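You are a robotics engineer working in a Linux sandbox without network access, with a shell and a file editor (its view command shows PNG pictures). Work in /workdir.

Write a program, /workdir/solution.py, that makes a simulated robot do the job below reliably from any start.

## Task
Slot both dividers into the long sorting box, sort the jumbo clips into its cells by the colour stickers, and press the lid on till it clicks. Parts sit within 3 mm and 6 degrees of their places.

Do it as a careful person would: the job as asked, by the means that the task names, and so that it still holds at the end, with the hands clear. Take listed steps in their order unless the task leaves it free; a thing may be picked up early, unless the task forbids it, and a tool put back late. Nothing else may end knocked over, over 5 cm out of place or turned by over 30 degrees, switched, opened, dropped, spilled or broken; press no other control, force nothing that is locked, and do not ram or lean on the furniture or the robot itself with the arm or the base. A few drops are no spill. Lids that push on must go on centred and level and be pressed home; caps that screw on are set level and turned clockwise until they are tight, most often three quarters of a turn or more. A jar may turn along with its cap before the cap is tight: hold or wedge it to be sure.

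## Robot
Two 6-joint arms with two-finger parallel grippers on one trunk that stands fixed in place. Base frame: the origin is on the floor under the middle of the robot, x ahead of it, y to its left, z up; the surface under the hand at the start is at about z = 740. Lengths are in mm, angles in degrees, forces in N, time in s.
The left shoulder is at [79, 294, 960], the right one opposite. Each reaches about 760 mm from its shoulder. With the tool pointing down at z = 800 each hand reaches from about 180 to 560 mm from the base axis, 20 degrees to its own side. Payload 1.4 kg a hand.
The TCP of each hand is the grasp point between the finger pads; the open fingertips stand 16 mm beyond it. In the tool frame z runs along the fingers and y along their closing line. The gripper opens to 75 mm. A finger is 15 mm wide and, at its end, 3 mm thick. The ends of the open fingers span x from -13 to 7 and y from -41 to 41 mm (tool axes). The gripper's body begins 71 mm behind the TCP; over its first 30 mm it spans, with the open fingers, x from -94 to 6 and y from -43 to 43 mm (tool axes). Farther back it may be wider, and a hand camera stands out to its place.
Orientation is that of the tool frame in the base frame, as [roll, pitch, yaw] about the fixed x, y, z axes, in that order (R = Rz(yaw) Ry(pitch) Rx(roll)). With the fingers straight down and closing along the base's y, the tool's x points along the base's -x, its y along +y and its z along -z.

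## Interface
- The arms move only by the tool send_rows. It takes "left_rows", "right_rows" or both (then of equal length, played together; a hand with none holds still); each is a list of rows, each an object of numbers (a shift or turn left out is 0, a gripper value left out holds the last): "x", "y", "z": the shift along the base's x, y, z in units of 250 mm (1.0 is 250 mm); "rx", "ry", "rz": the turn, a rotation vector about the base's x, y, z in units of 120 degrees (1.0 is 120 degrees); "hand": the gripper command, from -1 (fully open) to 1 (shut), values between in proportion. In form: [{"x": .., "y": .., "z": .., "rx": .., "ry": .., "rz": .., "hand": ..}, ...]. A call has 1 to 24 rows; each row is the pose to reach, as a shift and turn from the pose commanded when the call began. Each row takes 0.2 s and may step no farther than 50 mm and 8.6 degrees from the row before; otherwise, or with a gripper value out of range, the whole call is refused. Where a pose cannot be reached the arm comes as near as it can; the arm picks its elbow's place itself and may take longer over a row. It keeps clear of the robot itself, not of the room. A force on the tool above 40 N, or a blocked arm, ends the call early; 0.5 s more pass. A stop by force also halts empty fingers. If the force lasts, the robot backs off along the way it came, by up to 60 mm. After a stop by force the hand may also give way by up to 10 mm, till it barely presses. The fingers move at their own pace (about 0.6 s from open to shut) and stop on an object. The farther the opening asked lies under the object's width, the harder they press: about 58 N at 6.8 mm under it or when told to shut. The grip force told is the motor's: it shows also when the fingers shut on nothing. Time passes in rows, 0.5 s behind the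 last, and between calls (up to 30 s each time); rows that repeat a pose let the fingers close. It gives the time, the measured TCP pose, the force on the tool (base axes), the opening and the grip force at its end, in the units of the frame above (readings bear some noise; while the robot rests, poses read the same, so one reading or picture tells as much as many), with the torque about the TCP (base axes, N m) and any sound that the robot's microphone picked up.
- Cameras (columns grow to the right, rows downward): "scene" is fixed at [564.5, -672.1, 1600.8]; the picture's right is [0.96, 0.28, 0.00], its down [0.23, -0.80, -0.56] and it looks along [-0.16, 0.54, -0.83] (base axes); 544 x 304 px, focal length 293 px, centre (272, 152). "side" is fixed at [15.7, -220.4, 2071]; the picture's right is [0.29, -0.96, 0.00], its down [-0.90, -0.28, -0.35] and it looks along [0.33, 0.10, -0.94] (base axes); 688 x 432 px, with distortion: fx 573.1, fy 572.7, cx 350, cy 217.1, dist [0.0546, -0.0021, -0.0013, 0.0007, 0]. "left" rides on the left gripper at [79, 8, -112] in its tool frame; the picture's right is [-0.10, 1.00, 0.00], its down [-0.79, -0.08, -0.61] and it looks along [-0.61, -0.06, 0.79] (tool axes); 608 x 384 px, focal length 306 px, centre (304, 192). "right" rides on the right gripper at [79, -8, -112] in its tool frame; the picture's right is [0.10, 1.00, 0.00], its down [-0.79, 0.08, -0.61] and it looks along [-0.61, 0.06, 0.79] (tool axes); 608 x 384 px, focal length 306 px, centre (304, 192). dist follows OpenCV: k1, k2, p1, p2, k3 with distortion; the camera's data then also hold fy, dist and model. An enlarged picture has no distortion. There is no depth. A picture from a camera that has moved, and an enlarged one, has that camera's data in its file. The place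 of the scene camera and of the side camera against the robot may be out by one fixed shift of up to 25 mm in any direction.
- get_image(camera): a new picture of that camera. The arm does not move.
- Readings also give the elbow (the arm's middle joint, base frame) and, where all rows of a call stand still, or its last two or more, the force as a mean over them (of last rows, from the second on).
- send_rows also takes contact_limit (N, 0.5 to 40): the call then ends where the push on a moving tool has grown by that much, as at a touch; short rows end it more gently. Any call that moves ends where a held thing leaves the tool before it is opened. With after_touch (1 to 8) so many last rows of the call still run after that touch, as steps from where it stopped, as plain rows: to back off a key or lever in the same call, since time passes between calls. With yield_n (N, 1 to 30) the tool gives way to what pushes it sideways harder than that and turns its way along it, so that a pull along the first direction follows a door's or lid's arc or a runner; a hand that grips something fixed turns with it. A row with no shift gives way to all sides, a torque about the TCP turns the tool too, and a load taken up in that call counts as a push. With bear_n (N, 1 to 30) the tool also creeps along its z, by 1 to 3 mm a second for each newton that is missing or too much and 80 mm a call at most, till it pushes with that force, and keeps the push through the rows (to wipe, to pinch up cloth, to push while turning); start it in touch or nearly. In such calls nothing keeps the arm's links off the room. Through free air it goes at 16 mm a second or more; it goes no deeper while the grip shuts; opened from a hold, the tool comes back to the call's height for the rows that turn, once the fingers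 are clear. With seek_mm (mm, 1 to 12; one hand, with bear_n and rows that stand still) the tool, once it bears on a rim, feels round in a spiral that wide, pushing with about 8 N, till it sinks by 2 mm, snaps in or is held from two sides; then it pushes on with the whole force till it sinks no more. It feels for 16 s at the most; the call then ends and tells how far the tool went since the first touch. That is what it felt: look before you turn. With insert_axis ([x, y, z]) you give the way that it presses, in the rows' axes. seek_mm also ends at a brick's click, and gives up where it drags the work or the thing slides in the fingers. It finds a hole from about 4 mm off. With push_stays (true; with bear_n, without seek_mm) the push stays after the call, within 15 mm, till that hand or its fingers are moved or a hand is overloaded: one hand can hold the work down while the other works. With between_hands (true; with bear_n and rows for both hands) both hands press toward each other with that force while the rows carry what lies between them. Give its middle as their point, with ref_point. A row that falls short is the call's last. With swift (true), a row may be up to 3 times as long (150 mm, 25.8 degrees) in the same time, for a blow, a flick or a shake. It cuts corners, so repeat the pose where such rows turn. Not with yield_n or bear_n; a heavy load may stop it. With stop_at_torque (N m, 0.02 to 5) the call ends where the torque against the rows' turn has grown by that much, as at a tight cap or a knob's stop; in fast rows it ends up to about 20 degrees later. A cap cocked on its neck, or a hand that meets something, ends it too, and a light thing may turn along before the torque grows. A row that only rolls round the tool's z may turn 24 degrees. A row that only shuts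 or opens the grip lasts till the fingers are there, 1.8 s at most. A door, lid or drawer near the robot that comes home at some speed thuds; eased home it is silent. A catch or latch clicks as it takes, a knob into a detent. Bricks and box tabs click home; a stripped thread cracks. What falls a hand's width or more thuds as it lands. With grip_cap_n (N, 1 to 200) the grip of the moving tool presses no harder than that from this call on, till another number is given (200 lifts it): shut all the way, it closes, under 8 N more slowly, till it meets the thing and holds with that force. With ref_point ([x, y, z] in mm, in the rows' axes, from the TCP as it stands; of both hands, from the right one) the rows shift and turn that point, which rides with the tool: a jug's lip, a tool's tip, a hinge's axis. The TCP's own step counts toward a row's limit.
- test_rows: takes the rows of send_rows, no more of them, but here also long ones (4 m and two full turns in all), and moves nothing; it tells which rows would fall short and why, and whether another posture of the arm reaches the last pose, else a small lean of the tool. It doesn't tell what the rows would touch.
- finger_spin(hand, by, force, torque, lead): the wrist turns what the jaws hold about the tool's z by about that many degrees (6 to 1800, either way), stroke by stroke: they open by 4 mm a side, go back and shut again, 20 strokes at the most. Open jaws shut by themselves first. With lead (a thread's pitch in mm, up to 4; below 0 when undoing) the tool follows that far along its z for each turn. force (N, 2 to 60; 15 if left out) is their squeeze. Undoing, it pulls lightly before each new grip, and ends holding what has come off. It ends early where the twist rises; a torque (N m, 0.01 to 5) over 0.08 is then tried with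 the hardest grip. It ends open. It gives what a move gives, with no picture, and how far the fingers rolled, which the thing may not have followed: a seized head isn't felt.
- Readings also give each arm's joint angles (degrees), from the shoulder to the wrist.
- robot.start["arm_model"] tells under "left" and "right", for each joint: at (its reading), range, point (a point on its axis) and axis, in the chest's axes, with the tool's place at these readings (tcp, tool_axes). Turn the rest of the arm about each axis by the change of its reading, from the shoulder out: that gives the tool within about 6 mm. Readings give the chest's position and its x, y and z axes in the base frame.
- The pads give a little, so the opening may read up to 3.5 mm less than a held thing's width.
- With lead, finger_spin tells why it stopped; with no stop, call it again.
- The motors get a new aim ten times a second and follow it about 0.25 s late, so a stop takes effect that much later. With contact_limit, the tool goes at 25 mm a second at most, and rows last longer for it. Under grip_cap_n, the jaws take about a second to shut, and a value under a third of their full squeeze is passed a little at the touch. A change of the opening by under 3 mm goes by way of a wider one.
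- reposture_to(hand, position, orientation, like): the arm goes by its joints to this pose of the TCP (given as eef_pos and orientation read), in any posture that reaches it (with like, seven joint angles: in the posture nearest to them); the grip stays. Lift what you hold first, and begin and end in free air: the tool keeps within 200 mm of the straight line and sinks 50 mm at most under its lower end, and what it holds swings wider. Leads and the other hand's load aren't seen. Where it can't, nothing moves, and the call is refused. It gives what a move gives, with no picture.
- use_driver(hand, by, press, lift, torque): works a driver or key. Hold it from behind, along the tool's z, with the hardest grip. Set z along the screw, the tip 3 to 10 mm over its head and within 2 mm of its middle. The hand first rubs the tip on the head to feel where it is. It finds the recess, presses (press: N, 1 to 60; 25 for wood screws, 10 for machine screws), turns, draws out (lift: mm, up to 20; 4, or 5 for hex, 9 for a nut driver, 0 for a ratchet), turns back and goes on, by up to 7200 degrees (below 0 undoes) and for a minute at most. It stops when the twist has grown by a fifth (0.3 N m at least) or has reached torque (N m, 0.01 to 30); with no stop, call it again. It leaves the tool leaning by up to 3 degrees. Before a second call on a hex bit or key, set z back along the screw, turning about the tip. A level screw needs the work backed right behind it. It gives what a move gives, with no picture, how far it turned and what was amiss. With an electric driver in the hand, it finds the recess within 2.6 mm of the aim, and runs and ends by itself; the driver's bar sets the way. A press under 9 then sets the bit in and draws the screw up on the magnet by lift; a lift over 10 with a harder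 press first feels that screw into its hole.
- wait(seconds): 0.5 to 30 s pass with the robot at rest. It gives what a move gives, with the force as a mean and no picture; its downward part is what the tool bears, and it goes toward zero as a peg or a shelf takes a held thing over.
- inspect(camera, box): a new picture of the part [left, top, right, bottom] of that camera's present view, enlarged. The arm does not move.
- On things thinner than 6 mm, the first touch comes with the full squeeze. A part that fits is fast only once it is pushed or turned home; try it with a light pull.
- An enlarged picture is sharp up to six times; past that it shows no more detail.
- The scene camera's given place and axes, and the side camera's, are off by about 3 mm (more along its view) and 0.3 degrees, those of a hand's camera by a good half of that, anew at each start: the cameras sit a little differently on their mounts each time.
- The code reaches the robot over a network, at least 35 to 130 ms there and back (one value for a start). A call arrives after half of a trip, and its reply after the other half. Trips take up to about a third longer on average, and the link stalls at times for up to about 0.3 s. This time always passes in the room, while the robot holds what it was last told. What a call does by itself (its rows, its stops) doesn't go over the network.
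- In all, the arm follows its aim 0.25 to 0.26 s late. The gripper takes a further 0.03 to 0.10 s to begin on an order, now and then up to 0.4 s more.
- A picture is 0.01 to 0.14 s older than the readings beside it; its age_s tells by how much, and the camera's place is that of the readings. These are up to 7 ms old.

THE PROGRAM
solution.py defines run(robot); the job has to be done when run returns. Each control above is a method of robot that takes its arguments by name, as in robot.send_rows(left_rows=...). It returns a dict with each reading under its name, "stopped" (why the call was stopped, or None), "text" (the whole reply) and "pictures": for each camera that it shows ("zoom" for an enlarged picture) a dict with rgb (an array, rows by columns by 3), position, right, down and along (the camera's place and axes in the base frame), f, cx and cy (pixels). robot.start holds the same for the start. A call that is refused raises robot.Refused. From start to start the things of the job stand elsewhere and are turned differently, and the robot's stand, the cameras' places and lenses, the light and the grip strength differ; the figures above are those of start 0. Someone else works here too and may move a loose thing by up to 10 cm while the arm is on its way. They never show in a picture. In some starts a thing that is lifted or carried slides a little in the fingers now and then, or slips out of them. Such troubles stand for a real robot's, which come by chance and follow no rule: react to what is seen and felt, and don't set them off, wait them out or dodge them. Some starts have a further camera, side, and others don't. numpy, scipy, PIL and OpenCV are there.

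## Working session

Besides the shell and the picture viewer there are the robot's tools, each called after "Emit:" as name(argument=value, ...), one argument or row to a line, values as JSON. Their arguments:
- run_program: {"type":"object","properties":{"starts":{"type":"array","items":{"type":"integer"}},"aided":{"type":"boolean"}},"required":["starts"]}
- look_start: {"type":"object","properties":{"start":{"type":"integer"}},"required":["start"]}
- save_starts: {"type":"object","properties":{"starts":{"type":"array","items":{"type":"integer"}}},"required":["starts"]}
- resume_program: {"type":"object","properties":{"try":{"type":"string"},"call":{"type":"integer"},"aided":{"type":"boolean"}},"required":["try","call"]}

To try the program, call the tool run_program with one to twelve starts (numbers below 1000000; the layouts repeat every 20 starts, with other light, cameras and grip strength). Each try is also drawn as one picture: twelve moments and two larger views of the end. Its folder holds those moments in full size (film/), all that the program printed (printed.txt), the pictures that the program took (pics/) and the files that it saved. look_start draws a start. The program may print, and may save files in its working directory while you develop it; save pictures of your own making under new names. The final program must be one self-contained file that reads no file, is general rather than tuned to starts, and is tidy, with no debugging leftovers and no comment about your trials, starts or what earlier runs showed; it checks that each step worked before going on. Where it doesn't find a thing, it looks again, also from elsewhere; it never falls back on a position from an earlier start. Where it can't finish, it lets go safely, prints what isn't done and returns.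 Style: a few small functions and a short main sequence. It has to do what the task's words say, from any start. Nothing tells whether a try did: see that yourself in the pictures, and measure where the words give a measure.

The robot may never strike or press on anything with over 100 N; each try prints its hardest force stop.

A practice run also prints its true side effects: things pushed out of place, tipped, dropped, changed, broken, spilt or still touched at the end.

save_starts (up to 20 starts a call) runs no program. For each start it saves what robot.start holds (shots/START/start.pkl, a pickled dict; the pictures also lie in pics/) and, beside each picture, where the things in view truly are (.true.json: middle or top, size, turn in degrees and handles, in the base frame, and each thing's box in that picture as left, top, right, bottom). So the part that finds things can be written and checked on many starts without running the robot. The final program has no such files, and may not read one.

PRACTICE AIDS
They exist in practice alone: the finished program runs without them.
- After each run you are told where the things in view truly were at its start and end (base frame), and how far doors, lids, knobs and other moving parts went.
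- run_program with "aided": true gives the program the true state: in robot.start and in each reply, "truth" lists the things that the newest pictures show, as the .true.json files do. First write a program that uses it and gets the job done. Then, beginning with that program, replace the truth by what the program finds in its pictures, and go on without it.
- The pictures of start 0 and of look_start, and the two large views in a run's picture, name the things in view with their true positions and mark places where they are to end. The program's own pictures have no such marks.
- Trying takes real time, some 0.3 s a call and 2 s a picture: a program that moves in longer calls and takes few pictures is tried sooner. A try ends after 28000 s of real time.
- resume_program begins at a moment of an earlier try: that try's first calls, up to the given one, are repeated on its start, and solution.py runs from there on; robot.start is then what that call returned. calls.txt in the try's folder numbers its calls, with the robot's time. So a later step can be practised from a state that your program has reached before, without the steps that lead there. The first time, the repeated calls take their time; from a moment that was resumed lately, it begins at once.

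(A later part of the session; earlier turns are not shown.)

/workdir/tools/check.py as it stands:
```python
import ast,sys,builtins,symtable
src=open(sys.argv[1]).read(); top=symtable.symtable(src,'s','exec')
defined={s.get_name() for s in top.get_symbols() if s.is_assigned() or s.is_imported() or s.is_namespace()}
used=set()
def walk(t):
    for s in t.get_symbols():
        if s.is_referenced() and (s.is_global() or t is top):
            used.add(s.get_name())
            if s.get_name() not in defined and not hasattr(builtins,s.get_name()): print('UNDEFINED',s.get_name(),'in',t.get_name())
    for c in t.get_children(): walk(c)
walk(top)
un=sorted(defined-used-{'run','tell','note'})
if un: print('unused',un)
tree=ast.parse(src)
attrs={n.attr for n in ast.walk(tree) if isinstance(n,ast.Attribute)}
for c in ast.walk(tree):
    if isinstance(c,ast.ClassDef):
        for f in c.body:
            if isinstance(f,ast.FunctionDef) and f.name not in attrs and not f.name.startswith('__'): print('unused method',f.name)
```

```bash
cd /workdir && cat tools/build.sh && wc -l src/*.py && cat src/a_core.py src/b_arm.py
```

```text
cd /workdir; cat src/*.py tools/harness.py > solution.py; python tools/check.py solution.py
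  241 src/a_core.py
  216 src/b_arm.py
  122 src/c_things.py
   75 src/d_moves.py
  120 src/e_bench.py
  470 src/f_steps.py
 1244 total
from collections import namedtuple
from contextlib import suppress
from itertools import cycle, product

import cv2
import numpy as np
from numpy.linalg import inv, norm
from scipy.ndimage import gaussian_filter1d
from scipy.optimize import least_squares
from scipy.spatial.transform import Rotation

# ---------------------------------------------------------------- poses (4 x 4, mm and degrees)


def pose(x=0, y=0, z=0, rx=0, ry=0, rz=0):
    """The pose with this shift and rotation vector."""
    m = np.eye(4)
    m[:3, :3] = cv2.Rodrigues(np.radians([rx, ry, rz]))[0]
    m[:3, 3] = x, y, z
    return m


def twist(m):
    """Shift and rotation vector of a pose."""
    return np.r_[m[:3, 3], Rotation.from_matrix(m[:3, :3]).as_rotvec(degrees=True)]


def carry(m, points):
    return points @ m[:3, :3].T + m[:3, 3]


def heading(m):
    return np.degrees(np.arctan2(m[1, 0], m[0, 0]))


def level(m, z):
    """The pose laid flat at height z."""
    return pose(m[0, 3], m[1, 3], z, rz=heading(m))


def first(pair):
    return pair[0]


def apart(a, b):
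    """Distance between two poses as seen from above."""
    return norm(a[:2, 3] - b[:2, 3])


# ---------------------------------------------------------------- outlines
# An outline is an array of edge samples: a point, the edge's direction, and the way to its brighter side.


def line(a, b, bright, step=2.0):
    a, b = np.array(a, float), np.array(b, float)
    n = max(2, round(norm(b - a) / step))
    return np.stack(np.broadcast_arrays(a + np.outer(np.arange(n) + .5, b - a) / n, (b - a) / norm(b - a), bright), 1)


def arc(x, y, radius, start=0, end=360, n=40):
    angles = np.radians(start + (end - start) * (np.arange(n) + .5) / n)
    outward = np.c_[np.cos(angles), np.sin(angles), np.zeros(n)]
    return np.stack([[x, y, 0] + radius * outward, np.cross([0, 0, 1], outward), outward], 1)


def cuboid(size, eye):
    """The silhouette of a cuboid whose origin is the middle of its top."""
    half, axes, middle = np.array(size) / 2, np.eye(3), np.array([0, 0, -size[2] / 2])
    edges = []
    for (i, j, k), a, b in product([(0, 1, 2), (1, 2, 0), (2, 0, 1)], (-1, 1), (-1, 1)):
        if (a * (eye - middle)[i] > half[i]) != (b * (eye - middle)[j] > half[j]):
            outward = a * axes[i] + b * axes[j]
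            ends = middle + half * [outward - axes[k], outward + axes[k]]
            edges.append(line(*ends, -outward, size[k] ** .5 / 4))
    return np.vstack(edges)


def wire(path, radius, eye):
    """The edges of a round wire along this path, but for those where it lies against itself."""
    side = np.cross(path[:, 1], eye - path[:, 0])
    side *= radius / norm(side, axis=1)[:, None]
    edges = np.vstack([np.stack([path[:, 0] + s * side, path[:, 1], -s * side], 1) for s in (-1, 1)])
    outward = -edges[:, 2] * [1, 1, 0]
    beyond = edges[:, 0] + edges[:, 2] + 2 * radius * outward / (norm(outward, axis=1)[:, None] + 1e-9)
    return edges[norm(beyond[:, None] - path[:, 0], axis=2).min(1) > 1.5 * radius]


# A tone turns colours into one or more kinds of brightness; an edge may show in any of them.


def brightest(rgb):
    return [rgb.max(-1)]


def whiteness(rgb):
    return [rgb.min(-1)]


def paleness(rgb):
    return [rgb.min(-1) / 2, -2 * np.ptp(rgb, axis=-1)]


def woodiness(rgb):
    return [rgb[..., 0] - rgb[..., 2], rgb[..., 2]]


def contrast(rgb):
    return [sign * rgb[..., channel] for sign in (-1, 1) for channel in (0, 2)]


# outline(eye) is what shows from that place; faint is the least slope of an edge, mm the grain of a search,
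# blur the size of the glints that are smoothed away, and clear how far round an edge no stronger one lies.
Shape = namedtuple('Shape', 'name outline tone faint mm blur clear', defaults=[0, 0])

# ---------------------------------------------------------------- finding shapes in a picture


class View:
    """A picture with its camera's pose; what the gripper hides is NaN."""

    def __init__(self, picture, camera, hulls=()):
        self.rgb = picture['rgb'].astype(np.float32)
        self.f, self.centre = picture['f'], np.array([picture['cx'], picture['cy']]) - .5
        self.camera = camera
        hidden = np.zeros(self.rgb.shape[:2], np.uint8)
        for hull in hulls:
            cv2.fillConvexPoly(hidden, cv2.convexHull(self.project(hull).round().astype(np.int32)), 1)
        self.rgb[hidden > 0] = np.nan

    def project(self, points):
        p = carry(inv(self.camera), points)
        return p[..., :2] / np.maximum(p[..., 2:], 1) * self.f + self.centre

    def sample(self, pixels):
        return cv2.remap(self.rgb, pixels.astype(np.float32), None, cv2.INTER_LINEAR, borderValue=(np.nan,) * 3)

    def colours(self, at, points):
        """The colours at those of a thing's points that show."""
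        colours = self.sample(self.project(carry(at, points))[None])[0]
        colours = colours[np.isfinite(colours[:, 0])]
        return colours + 1 if len(colours) else np.ones((1, 3))

    def colour(self, at, points):
        return np.median(self.colours(at, points), 0)

    def flatten(self, plane, half, mm):
        """The square of that plane round its origin, seen straight on, at mm to the pixel."""
        x, y = np.meshgrid(*[np.arange(-half, half + 1) * mm] * 2)
        return self.sample(self.project(carry(plane, np.dstack([x, y, 0 * x]))))


def edge_maps(grey, faint):
    """For 16 directions, how clear an edge near every second pixel gets brighter that way (0 to 1)."""
    grey = cv2.GaussianBlur(grey, (5, 5), .8)
    gx, gy = cv2.Sobel(grey, -1, 1, 0, scale=1 / 8), cv2.Sobel(grey, -1, 0, 1, scale=1 / 8)
    size = np.hypot(gx, gy) + 1e-6
    clear = size ** 2 / (size ** 2 + faint ** 2)
    maps = []
    for a in np.arange(16, dtype=np.float32) * np.pi / 8:
        one = np.nan_to_num(clear * np.clip((gx * np.cos(a) + gy * np.sin(a)) / size * 9 - 7.8, 0, 1), nan=.3)
        maps.append(cv2.GaussianBlur(cv2.dilate(one, np.ones((3, 3), np.uint8)), (0, 0), .67)[::2, ::2])
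    return maps


def search(view, shape, plane, radius, turns, count=1):
    """The best matches (score, pose) of a shape that lies within radius of the plane's origin."""
    eye, mm = (inv(plane) @ view.camera)[:3, 3], shape.mm
    outlines = [carry(pose(rz=turn), shape.outline(carry(pose(rz=-turn), eye))[::2]) for turn in turns]
    places = [eye + (o[:, 0] - eye) * eye[2] / (eye[2] - o[:, 0, 2:]) for o in outlines]
    places = [np.round(place[:, :2] / mm).astype(int) for place in places]
    span, rim = int(radius / mm), max(abs(p).max() for p in places) + 1
    flat = view.flatten(plane, 2 * (span + rim), mm / 2)
    maps = np.max([edge_maps(grey, shape.faint * 2) for grey in shape.tone(flat)], 0)
    n = 2 * span + 1
    best, turned = np.zeros((n, n), np.float32), np.zeros((n, n))
    for turn, outline, place in zip(turns, outlines, places):
        ways = np.round(np.arctan2(outline[:, 2, 1], outline[:, 2, 0]) * 8 / np.pi).astype(int) % 16
        score = sum(maps[way, y:y + n, x:x + n] for way, (x, y) in zip(ways, place + rim)) / len(outline)
        turned[score > best] = turn
        best = np.maximum(best, score)
    found = []
    for _ in range(count):
        y, x = np.unravel_index(best.argmax(), best.shape)
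        found.append((float(best[y, x]), plane @ pose((x - span) * mm, (y - span) * mm, rz=turned[y, x])))
        cv2.circle(best, (int(x), int(y)), int(12 / mm), 0, -1)
    return found


def find_edges(view, shape, outline, at, reach):
    """For each sample: the pixel of the best edge within reach, its normal in mm per pixel, if seen, if found."""
    points = carry(at, outline[:, 0])
    pixels = view.project(points)
    along, bright = (view.project(carry(at, outline[:, 0] + .1 * outline[:, k])) - pixels for k in (1, 2))
    along /= norm(along, axis=1)[:, None] + 1e-9
    normal = along[:, ::-1] * [1, -1]
    normal *= np.sign((normal * bright).sum(1))[:, None]
    scale = view.f / np.maximum(carry(inv(view.camera), points)[:, 2], 20)
    sigma = max(1.5, 2 * shape.blur * np.median(scale))
    steps = np.arange(-(n := int(2 * reach * np.median(scale) + 2 * sigma) + 4), n + 1) / 2
    rays = pixels[:, None] + steps[:, None] * normal[:, None]
    profiles = shape.tone(np.mean([view.sample(rays + k * along[:, None]) for k in (-1.5, -.5, .5, 1.5)], 0))
    slope = 2 * gaussian_filter1d(profiles, sigma, order=1, truncate=2.7).max(0)
    seen = np.isfinite(slope[:, n])
    slope = np.nan_to_num(slope, nan=np.inf)
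    peaks = (slope > np.roll(slope, 1, 1).clip(shape.faint)) & (slope >= np.roll(slope, -1, 1)) & np.isfinite(slope)
    merit = np.sqrt(np.where(peaks, slope, 0)) * (1 - .6 * (2 * steps / n) ** 2)
    i, k = np.arange(len(points)), merit[:, 3:-3].argmax(1) + 3
    found = seen & peaks[i, k]
    before, peak, after = (np.where(found, slope[i, k + d], 1 - abs(d)) for d in (-1, 0, 1))
    offset = steps[k] + (after - before) / (2 * peak - before - after) / 4
    return pixels + offset[:, None] * normal, normal / scale[:, None], seen, found


def fit(view, shape, guess, slack, reaches=(3, 1.5, .6)):
    """Fits a pose to the picture's edges; slack is how far each of its six values may be off the guess.

    Gives the pose and, for each sample, 1 if it lies on an edge, 0 if not and NaN if it is hidden."""
    change, prior = np.zeros(6), np.diag(1 / np.square(slack, dtype=float))
    for reach in reaches:
        at = guess @ pose(*change)
        outline = shape.outline((inv(at) @ view.camera)[:3, 3])
        pixels, normal, seen, found = find_edges(view, shape, outline, at, max(reach, shape.clear))
        pixel = np.median(norm(normal, axis=1))

        def misses(c):
            return ((view.project(carry(guess @ pose(*c), outline[:, 0])) - pixels) * normal).sum(1)

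        for soft in np.geomspace(reach / 2, max(.3 * pixel, reach / 8), 7):
            miss = misses(change)
            jacobian = np.stack([misses(change + d) - miss for d in np.eye(6) / 100], 1) * 100
            weighted = jacobian.T * found / (1 + (miss / soft) ** 2) ** 2 / (1.5 * soft) ** 2
            change -= np.linalg.solve(weighted @ jacobian + prior, weighted @ miss + prior @ change)
    close = abs(misses(change)) < max(.3, shape.blur, .7 * pixel)
    return guess @ pose(*change), np.where(seen, found & close, np.nan)


def support(hits, least=.4):
    """The share of the visible samples that lie on an edge; at least this share counts as visible."""
    return np.nansum(hits) / max(least * len(hits), np.isfinite(hits).sum())


# ---------------------------------------------------------------- one arm with its camera

TABLE = 740.0
TIP = 16.0                                          # from the TCP to the fingertips
DOWN = pose(ry=180)                                 # fingers down, camera toward the robot
FRICTION = np.array([.2, .85, .45, .4, .3, .45])    # degrees by which each joint trails its command
WAY = np.array([1, 1, 1, -1, 1, 1])                 # the way each joint turns as the hand settles
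JOINTS = [0, 1, 3, 4, 5, 6]                         # the entries of the joint readings that move
BEAM = np.array([(0, 0, 825), (120, 416, 18)])      # middle and half size of the beam that bears the shoulders
HAND = np.array([(x, s * y, z, radius) for s in (-1, 1)     # balls round the gripper and its camera
                 for x, y, z, radius in [(-78, 38, -62, 73), (0, 53, -50, 56), (104, 8, -130, 40)]])


def finger_outline(opening):
    edges = [((7, 2.9, 13), (7, 7.45, -12), (0, 1, 0), 2), ((7, 10.65, -20), (7, 19.85, -42), (0, 1, 0), 3),
             ((6.5, .6, 15.5), (6.5, 2.4, 15.5), (1, 0, 1), .25), ((4, .15, 16), (-5, .15, 16), (0, 0, 1), 1),
             ((-8.85, .1, 12), (-46.1, 1.4, -30), (-1, 0, 0), 4)]
    finger = np.vstack([line(*edge) for edge in edges])
    finger[:, 0, 1] += opening / 2
    return np.vstack([finger, finger * [1, -1, 1]])


def gripper_hulls(opening):
    """Convex pieces, in the tool frame, that cover the fingers and the body with a little to spare."""
    cuts = [np.array([[x, opening / 2 + y, z] for x in (7.6, back) for y in (-.6, outer)])
            for z, back, outer in ((16.4, -7, 3.3), (-15, -35, 9), (-52, -68, 26), (-95, -95, 28))]
    finger = [np.vstack(cuts[i:i + 2]) for i in range(3)]
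    body = np.array([[x, y, z] for x in (8, -95) for y in (-58, 58) for z in (-62, -95)])
    return finger + [piece * [1, -1, 1] for piece in finger] + [body]


class Trouble(Exception):
    """A step did not work."""


class Arm:
    """Moves one hand to true poses. Its joint offsets and camera mount are learnt from its own pictures."""

    def __init__(self, robot, side):
        self.robot, self.side = robot, side
        model, chest = robot.start['arm_model'][side], np.array(robot.start['chest position'])
        self.zero, self.limits, points, axes = (np.array(model[k])[JOINTS] for k in ('at', 'range', 'point', 'axis'))
        self.points, self.axes = points + chest, axes / norm(axes, axis=1)[:, None]
        turn = Rotation.from_matrix(np.transpose(model['tool_axes'])).as_rotvec(degrees=True)
        self.home = pose(*(model['tcp'] + chest), *turn)
        self.offsets, self.origin = np.zeros(6), np.zeros(3)
        self.sounds, self.view, self.load = '', None, None
        self.read(robot.start)
        self.aim = self.joints
        self.lens = lens = robot.start['pictures'][side]
        turn = Rotation.from_matrix(np.transpose([lens[k] for k in ('right', 'down', 'along')]))
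        self.mount = inv(self.tool) @ pose(*lens['position'], *turn.as_rotvec(degrees=True))

    def chain(self, joints):
        """The displacement of each link from where it was at the start."""
        links = [np.eye(4)]
        for axis, point, angle in zip(self.axes, self.points, joints - self.zero):
            step = pose(0, 0, 0, *axis * angle)
            step[:3, 3] = point - step[:3, :3] @ point
            links.append(links[-1] @ step)
        return np.array(links[1:])

    def forward(self, joints):
        return self.chain(joints)[-1] @ self.home

    def solve(self, target, joints=(10, 40, 80, 55, 90, 0)):
        """The joint angles that give this pose, or None."""
        for _ in range(25):
            links = self.chain(joints)
            tool = links[-1] @ self.home
            miss = np.r_[target[:3, 3] - tool[:3, 3], twist(target @ inv(tool))[3:]]
            if abs(miss).max() < .002:
                return np.r_[joints[:5], (joints[5] + 180) % 360 - 180]
            axes, points = (np.einsum('kij,kj->ki', links[:, :3, :3], v) for v in (self.axes, self.points))
            rates = np.c_[np.radians(np.cross(axes, tool[:3, 3] - points - links[:, :3, 3])), axes]
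            step = np.linalg.solve(rates @ rates.T + 1e-4 * np.eye(6), rates @ miss)
            joints = joints + step * min(1, 25 / abs(step).max())
        return None

    def room(self, target):
        """Degrees left at this pose to a joint's limit, to a straight elbow or to the robot's own body."""
        joints = self.solve(target)
        if joints is None:
            return -99
        joints = joints - self.offsets
        balls = carry(self.forward(joints), HAND[:, :3]) - self.origin
        gaps = norm((abs(balls - BEAM[0]) - BEAM[1]).clip(0), axis=1) - HAND[:, 3]
        return min(*(joints - self.limits[:, 0]), *(self.limits[:, 1] - joints), (joints[2] - 17) / 4, *gaps / 2)

    @property
    def tool(self):
        return self.forward(self.joints + self.offsets)

    def read(self, reply):
        turn = Rotation.from_euler('xyz', reply[self.side + '_orientation'], degrees=True).as_rotvec(degrees=True)
        rough = np.array(reply[self.side + '_joint angles'])[JOINTS]
        fine = self.solve(pose(*self.origin + reply[self.side + '_eef_pos'], *turn), rough)
        self.joints = rough if fine is None else fine
        self.opening, self.squeeze = reply[self.side + '_opening'], reply[self.side + '_grasp_force']
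        self.sounds += ''.join(text for text in reply['text'].splitlines() if text.startswith('heard'))

    def call(self, control, **arguments):
        try:
            return getattr(self.robot, control)(**arguments)
        except self.robot.Refused as refusal:
            raise Trouble(f'{control} was refused: {refusal}') from refusal

    def send(self, poses, opening=None, **options):
        """Commands these poses, one to a row."""
        hand = {} if opening is None else {'hand': float(np.clip(1 - opening / 37.5, -1, 1))}
        for i in range(0, len(poses), 20):
            begin, part = self.forward(self.aim), poses[i:i + 20]
            rows = [np.r_[(m[:3, 3] - begin[:3, 3]) / 250, twist(m @ inv(begin))[3:] / 120].tolist() for m in part]
            rows = [dict(zip(('x', 'y', 'z', 'rx', 'ry', 'rz'), row), **hand) for row in rows]
            reply = self.call('send_rows', **{self.side + '_rows': rows}, **options)
            self.read(reply)
            aim = self.solve(part[-1], self.joints)
            self.aim = self.joints if aim is None or reply['stopped'] else aim
            if reply['stopped']:
                raise Trouble(f'the {self.side} arm was stopped: {reply["stopped"]}')

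    def ramp(self, begin, end, rows):
        """Poses along a straight line between joint angles, with the height kept from sagging."""
        poses = [self.forward(joints) for joints in np.linspace(begin, end, rows + 1)]
        for m, z in zip(poses, np.linspace(poses[0][2, 3], poses[-1][2, 3], rows + 1)):
            m[2, 3] = z
        return poses[1:]

    def paced(self, begin, end, step):
        """A ramp with rows of at most step mm and 7.5 degrees."""
        trial = [self.forward(begin)] + self.ramp(begin, end, 6)
        rows = 6 * max(max(norm(d[:3]) / step, norm(d[3:]) / 7.5) for d in map(twist, inv(trial[:-1]) @ trial[1:]))
        return self.ramp(begin, end, int(rows) + 1)

    def angles(self, target):
        if self.room(target) < -2:
            raise Trouble(f'the {self.side} arm cannot reach {target[:3, 3].round()}')
        return self.solve(target) - self.offsets

    def move(self, *targets, opening=None, step=35.0, **options):
        """Goes through these poses at step mm to the row, each joint led by its friction."""
        poses, joints, aim = [], self.joints, self.aim
        for target in targets:
            goal = self.angles(target)
            lead = FRICTION * np.clip((goal - joints) / .1, -1, 1)
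            poses += self.paced(aim, joints + lead, 25) + self.paced(joints + lead, goal + lead, step)
            joints, aim = goal, goal + lead
        self.send(poses, opening, **options)
        if norm(twist(inv(self.tool) @ targets[-1]) * [1, 1, 1, 3, 3, 3]) > 25:
            self.aim = self.joints
            raise Trouble(f'the {self.side} arm fell short')

    def settle(self, target, gain, opening=None):
        """Comes to rest at a near pose, always from the same side, so that friction and play repeat.

        This share of the miss is learnt for the next moves."""
        above, goal = self.angles(pose(z=3) @ target), self.angles(target)
        back, lead = above - WAY * (FRICTION + .7), WAY * FRICTION
        self.send(self.ramp(self.aim, back, 1 + int(abs(back - self.aim).max() / 3)) + [self.forward(back)]
                  + self.ramp(back, above + lead, 3) + self.ramp(above + lead, goal + lead, 2), opening)
        self.aim = self.aim + gain * np.clip(self.joints - goal, -.8, .8)

    def slide(self, *shifts, step=2.0, **options):
        """Shifts the commanded pose in straight lines through these offsets."""
        path = [np.zeros(3)]
        for shift in shifts:
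            path += list(np.linspace(path[-1], shift, 2 + int(norm(shift - path[-1]) / step))[1:])
        self.send([pose(*shift) @ self.forward(self.aim) for shift in path[1:]], **options)

    def grip(self, opening, **options):
        self.send([self.forward(self.aim)], opening, **options)

    def calibrate(self, sightings, height):
        """Learns the joint offsets from (joint angles, pose in the tool frame) of one level thing at this height."""
        def places(offsets):
            return [self.forward(joints + offsets) @ seen for joints, seen in sightings]

        def misses(x):
            return np.r_[x[:6] / 3, np.ravel([twist(inv(guess @ pose(x[6], x[7], rz=x[8])) @ m) / [1, 1, .7, .2, .2, .2]
                                              for m in places(x[:6])])]

        guess = level(places(self.offsets)[-1], height)
        result = least_squares(misses, np.r_[self.offsets, 0, 0, 0], loss='soft_l1')
        dbg('residual', abs(result.fun).max())
        if abs(result.fun).max() > 8:
            raise Trouble('the views do not agree')
        self.offsets = result.x[:6]
        return places(self.offsets)[-1]

    def displace(self, shift):
        """Shifts all that this arm takes for true, to make it agree with the other."""
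        self.origin, self.points, self.home = self.origin + shift, self.points + shift, pose(*shift) @ self.home

    def look(self, points=None, masked=True):
        """A new view from this hand, enlarged as far as these points stay in it."""
        camera = self.tool @ self.mount
        if points is None:
            picture = self.call('get_image', camera=self.side)['pictures'][self.side]
        else:
            size = np.array(self.lens['rgb'].shape[1::-1])
            pixels = View(self.lens, camera).project(points).clip(0, size)
            half = size * max(1 / 6, *np.ptp(pixels, axis=0) / size) / 2
            middle = ((pixels.min(0) + pixels.max(0)) / 2).clip(half, size - half)
            box = np.r_[middle - half, middle + half].round().astype(int).tolist()
            picture = self.call('inspect', camera=self.side, box=box)['pictures']['zoom']
        self.view = View(picture, camera, [carry(self.tool, hull) for hull in gripper_hulls(self.opening) if masked])
        return self.view

    def find_fingers(self):
        """Corrects the camera's mount by where the open fingers show; tells if they were clear enough."""
        shape = Shape('fingers', lambda eye: finger_outline(self.opening), brightest, 1, 1)
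        view = self.look(carry(self.tool, np.array([[7, -52, 28], [7, 52, 28], [7, 0, -30]])), masked=False)
        fingers, hits = fit(view, shape, self.tool, (4, 4, 4, .1, .1, .1), (6, 3, 1.5, .6))
        if support(hits) > .75:
            self.mount = inv(fingers) @ view.camera
        return support(hits) > .75
```

```bash
cd /workdir && cat src/c_things.py src/d_moves.py
```

```text
# ---------------------------------------------------------------- the things of the job

FLOOR, RIM = TABLE + 1.3, 19.7                      # the box's frame lies on its floor; its rim is this far above
CELLS = [(x * 59.85, y * 12.45) for x, y in [(-1, -1), (0, -1), (0, 1), (1, -1), (1, 1)]]
WHITE = 2                                           # the cell whose sticker serves as the measure of white
RINGS = np.vstack([arc(x, y, 10.5) for x, y in CELLS])
CLIP_PATH = np.vstack([line((-11.3, 4.75, 0), (19.5, 4.75, 0), 0), arc(19.5, 0, 4.75, -90, 90, 14),
                       line((19.5, -4.75, 0), (-20.3, -4.75, 0), 0), arc(-20.3, -.83, 3.92, 90, 270, 14),
                       line((-20.3, 3.1, 0), (8.3, 3.1, 0), 0), arc(8.3, 0, 3.1, -90, 90, 10),
                       line((8.3, -3.1, 0), (-9, -3.1, 0), 0)])
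CLIP_FACE = np.vstack([CLIP_PATH[:, 0] + np.cross(CLIP_PATH[:, 1], (0, 0, side)) for side in (-.4, 0, .4)])
SEATED_EDGES = np.vstack([line((x, -20, z), (x, 20, z), (1, 0, 0), 1) for x, z in ((-.75, -18), (.5, 0))])


def box_outline(eye):
    walls = cuboid((180, 51, 21), eye - [0, 0, RIM])[::2]
    walls[:, 0, 2] += RIM
    return np.vstack([RINGS, walls])


def block_outline(eye):
    """The block's silhouette, the edges of its top and the near lips of its two slots."""
    lips = [line((x + 1.3 * near, -20, 0), (x + 1.3 * near, 20, 0), (near, 0, 0))
            for x in (-25, 25) for near in [np.sign(eye[0] - x)]]
    return np.vstack([cuboid((90, 40, 14), eye)[::2], cuboid((90, 40, .01), np.array([0, 0, 1])), *lips])


def divider_outline(eye):
    """What shows of a divider between the fingers: its top, and the bottom and sides of both legs."""
    near = .75 * np.sign(eye[0])
    edges = [line((-near, -19, -.1), (-near, 19, -.1), (0, 0, -1), 1.3)]
    for s in (-1, 1):
        edges += [line((near, 2.5 * s, -17.9), (near, 22 * s, -17.9), (0, 0, 1), 1.3),
                  line((near, 23.5 * s, -17), (near, 23.5 * s, -9), (0, -s, 0), .6),
                  line((near, 1.3 * s, -17), (near, 1.3 * s, -12), (0, s, 0), 1)]
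    return np.vstack(edges)


BOX = Shape('box', box_outline, lambda rgb: brightest(rgb) + whiteness(rgb), 1, 2)
STICKERS = Shape('box', lambda eye: RINGS, brightest, 1, 2)
BLOCK = Shape('block', block_outline, woodiness, 1, 2)
STANDING = Shape('standing divider', lambda eye: cuboid((1.8, 47, 10), eye), contrast, 1, 1)
DIVIDER = Shape('divider', divider_outline, contrast, 1.5, .7)
SEATED = Shape('seated divider', lambda eye: SEATED_EDGES, contrast, 1.5, .7)
CLIP = Shape('clip', lambda eye: wire(CLIP_PATH, .75, eye), brightest, 2, 1, .4)
CLIP_LOOKS = [CLIP] + [CLIP._replace(tone=lambda rgb, c=channel, s=sign: [s * rgb[..., c]], faint=1)
                       for channel in (2, 0, 1) for sign in (-1, 1)]    # for grounds other than the dark mat
MAT = Shape('mat', lambda eye: cuboid((230, 180, 3), eye), lambda rgb: [-rgb.max(-1)], 1, 2)
LID = Shape('lid', lambda eye: cuboid((184, 55, 9), eye), paleness, 1, 2)
LID_ON_BOX = LID._replace(tone=whiteness, clear=4)

FLAT = (5, 5, 3, .4, .4, 5)                         # the slack of a thing that lies level
LOOSE = (8, 8, 10, 5, 5, 5)
ANY_HEIGHT = (5, 5, 8, 1, 1, 5)
HALF_TURN = pose(rz=180)
FLIPS = [np.eye(4), HALF_TURN, pose(rx=180), pose(ry=180)]


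def refine(view, shape, guess, slack):
    """The support and pose of a shape that lies all but at the guess."""
    at, hits = fit(view, shape, guess, slack, np.geomspace(2.3 * shape.mm, max(.4, 1.5 * shape.blur), 4))
    return support(hits), at


def match(view, shape, guess, radius, slack=FLAT, turn=6):
    """The support and pose of the best fit near the guess; a clip may lie either way round and either side up."""
    fits = []
    for look, flip in product(CLIP_LOOKS, FLIPS) if shape is CLIP else [(shape, np.eye(4))]:
        for _, at in [(0, guess @ flip), *search(view, look, guess @ flip, radius, range(-turn, turn + 1, 2), 2)]:
            share, at = refine(view, look, at, slack)
            fits.append((share, at @ flip))
        if max(fits, key=first)[0] > .92:
            break
    return max(fits, key=first)


def extent(shape, at, margin):
    """Points that span a thing and a margin round it."""
    points = carry(at, shape.outline(np.array([1, 1, 300]))[:, 0])
    return np.vstack(points + around(pose(), 2 * margin, 2 * margin)[:, None])


def see(arm, shape, guess, radius=8, slack=FLAT, least=.6):
    """Looks closely at a thing that should be within radius of the guess, and gives its pose."""
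    share, at = match(arm.look(extent(shape, guess, radius + 4)), shape, guess, radius, slack)
    dbg('see', shape.name, share, twist(inv(guess) @ at), at[2, 3])
    if share < least:
        raise Trouble(f'the {shape.name} is not where it was')
    return at


def see_in_hand(arm, shape, held, slack, least):
    """A thing's pose in the tool frame: the fingers centre it, but it may have slid or tipped between them."""
    def merit(found):
        return found[0] - norm(extent(shape, found[1], 0) - extent(shape, arm.tool @ held, 0), axis=1).mean() / 50

    view = arm.look(extent(shape, arm.tool @ held, 12), masked=shape is LID)
    slips = [pose(x, 0, TIP + z * slack[2], ry=tip) @ pose(z=-TIP)
             for x, z, tip in product(range(-4, 5, 2), (-1.5, -.7, 0, .8), range(-12, 13, 4))]
    share, at = max((refine(view, shape, arm.tool @ slip @ held, slack) for slip in slips), key=merit)
    dbg('see', shape.name, share, twist(inv(arm.tool @ held) @ at), at[2, 3])
    if share < least:
        raise Trouble(f'the {shape.name} does not show between the fingers')
    return inv(arm.tool) @ at


def around(at, length, width):
    """The corners of a rectangle about this pose."""
    return carry(at, np.array(list(product((-length / 2, length / 2), (-width / 2, width / 2), [0]))))


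def disc(x, y, radius):
    return arc(x, y, radius)[:, 0]


def tint(colour, white):
    """What is left of a colour without its grey; all clear tints are brought to full strength."""
    colour = colour / white
    colour = (colour - colour.min()) / colour.max()
    return colour / max(colour.max(), .4)


# ---------------------------------------------------------------- reaching

CRUISE = TABLE + 66                                 # the TCP's height between places


def stance(lean, side=0):
    """The tool's pose with its fingertips at the origin, leaning about the closing line and sideways."""
    return pose(rx=side) @ pose(ry=-lean) @ DOWN @ pose(z=-TIP)


def raised(m):
    return pose(z=max(0, CRUISE - m[2, 3])) @ m


def facing(arm, at, hold):
    """The room that the arm has with this hold on a thing, and the thing's pose turned the better way round."""
    return max(((min(arm.room(m @ hold), arm.room(raised(m @ hold))), m) for m in (at, at @ HALF_TURN)), key=first)


def reach(arms, places, holds):
    """The first hold with which one of the arms reaches all places, as (arm, hold), or None."""
    return next(((arm, hold) for hold, arm in product(holds, arms)
                 if all(facing(arm, at, hold)[0] > 4 for at in places)), None)


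def plan(arms, places, holds):
    if choice := reach(arms, places, holds):
        return choice
    raise Trouble('out of reach')


def travel(arm, target, opening=None):
    stops = [raised(m) for m in (arm.tool, target) if m[2, 3] < CRUISE - 8]
    arm.move(*stops, target, opening=opening)


def swing(arm, target):
    """Goes to the target in an arch, as the far end of a long load dips while the wrist turns."""
    rise(arm)
    halfway = arm.forward((arm.joints + arm.angles(target)) / 2 + arm.offsets)
    arm.move(pose(z=norm(twist(inv(arm.tool) @ target)[3:]) / 3) @ halfway, target)


def rise(arm):
    """Lifts the hand straight up, or as nearly so as its reach allows."""
    inward = arm.points[0, :2] - arm.tool[:2, 3]
    ways = [raised(pose(*inward * share) @ arm.tool) for share in (0, .01, -.02, .03, -.06)]
    arm.move(max(ways, key=lambda m: min(arm.room(m), 0)), step=12)


def line_up(arm, wanted, height, points, tolerance, opening=None):
    """Settles at a height over the tool pose that wanted() sees, till these tool points are plumb over their places.

    Gives the drop that is left."""
    goal = wanted()
    for attempt in range(14):
        arm.settle(pose(z=height) @ goal, max(.3, .8 / (1 + attempt / 2)), opening)
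        goal = wanted()
        miss = carry(arm.tool, np.array(points)) - carry(goal, np.array(points))
        dbg('miss', (miss @ level(goal, 0)[:3, :3]).ravel())
        if norm(miss[:, :2], axis=1).max() < tolerance * (1 + attempt / 14):
            return miss[:, 2].mean()
    raise Trouble('the hand did not line up')


def overlook(arm, spot, height, roll, size=300):
    """Brings the camera over a spot of the table, with the fingers out of the way, and looks at it."""
    offset = spot[:2, 3] - arm.points[0, :2]
    out = np.clip(norm(offset) - .43 * height, 70, 430 - height / 2)
    slant = np.degrees(np.arctan2(norm(offset) - out, height))
    camera = pose(*arm.points[0, :2], TABLE + height, rz=np.degrees(np.arctan2(offset[1], offset[0]))) @ pose(out)
    travel(arm, camera @ pose(ry=-slant) @ pose(rz=roll) @ pose(ry=21) @ DOWN @ pose(*-arm.mount[:3, 3]))
    return arm.look(disc(*spot[:2, 3], size / 2) + [0, 0, TABLE])
```

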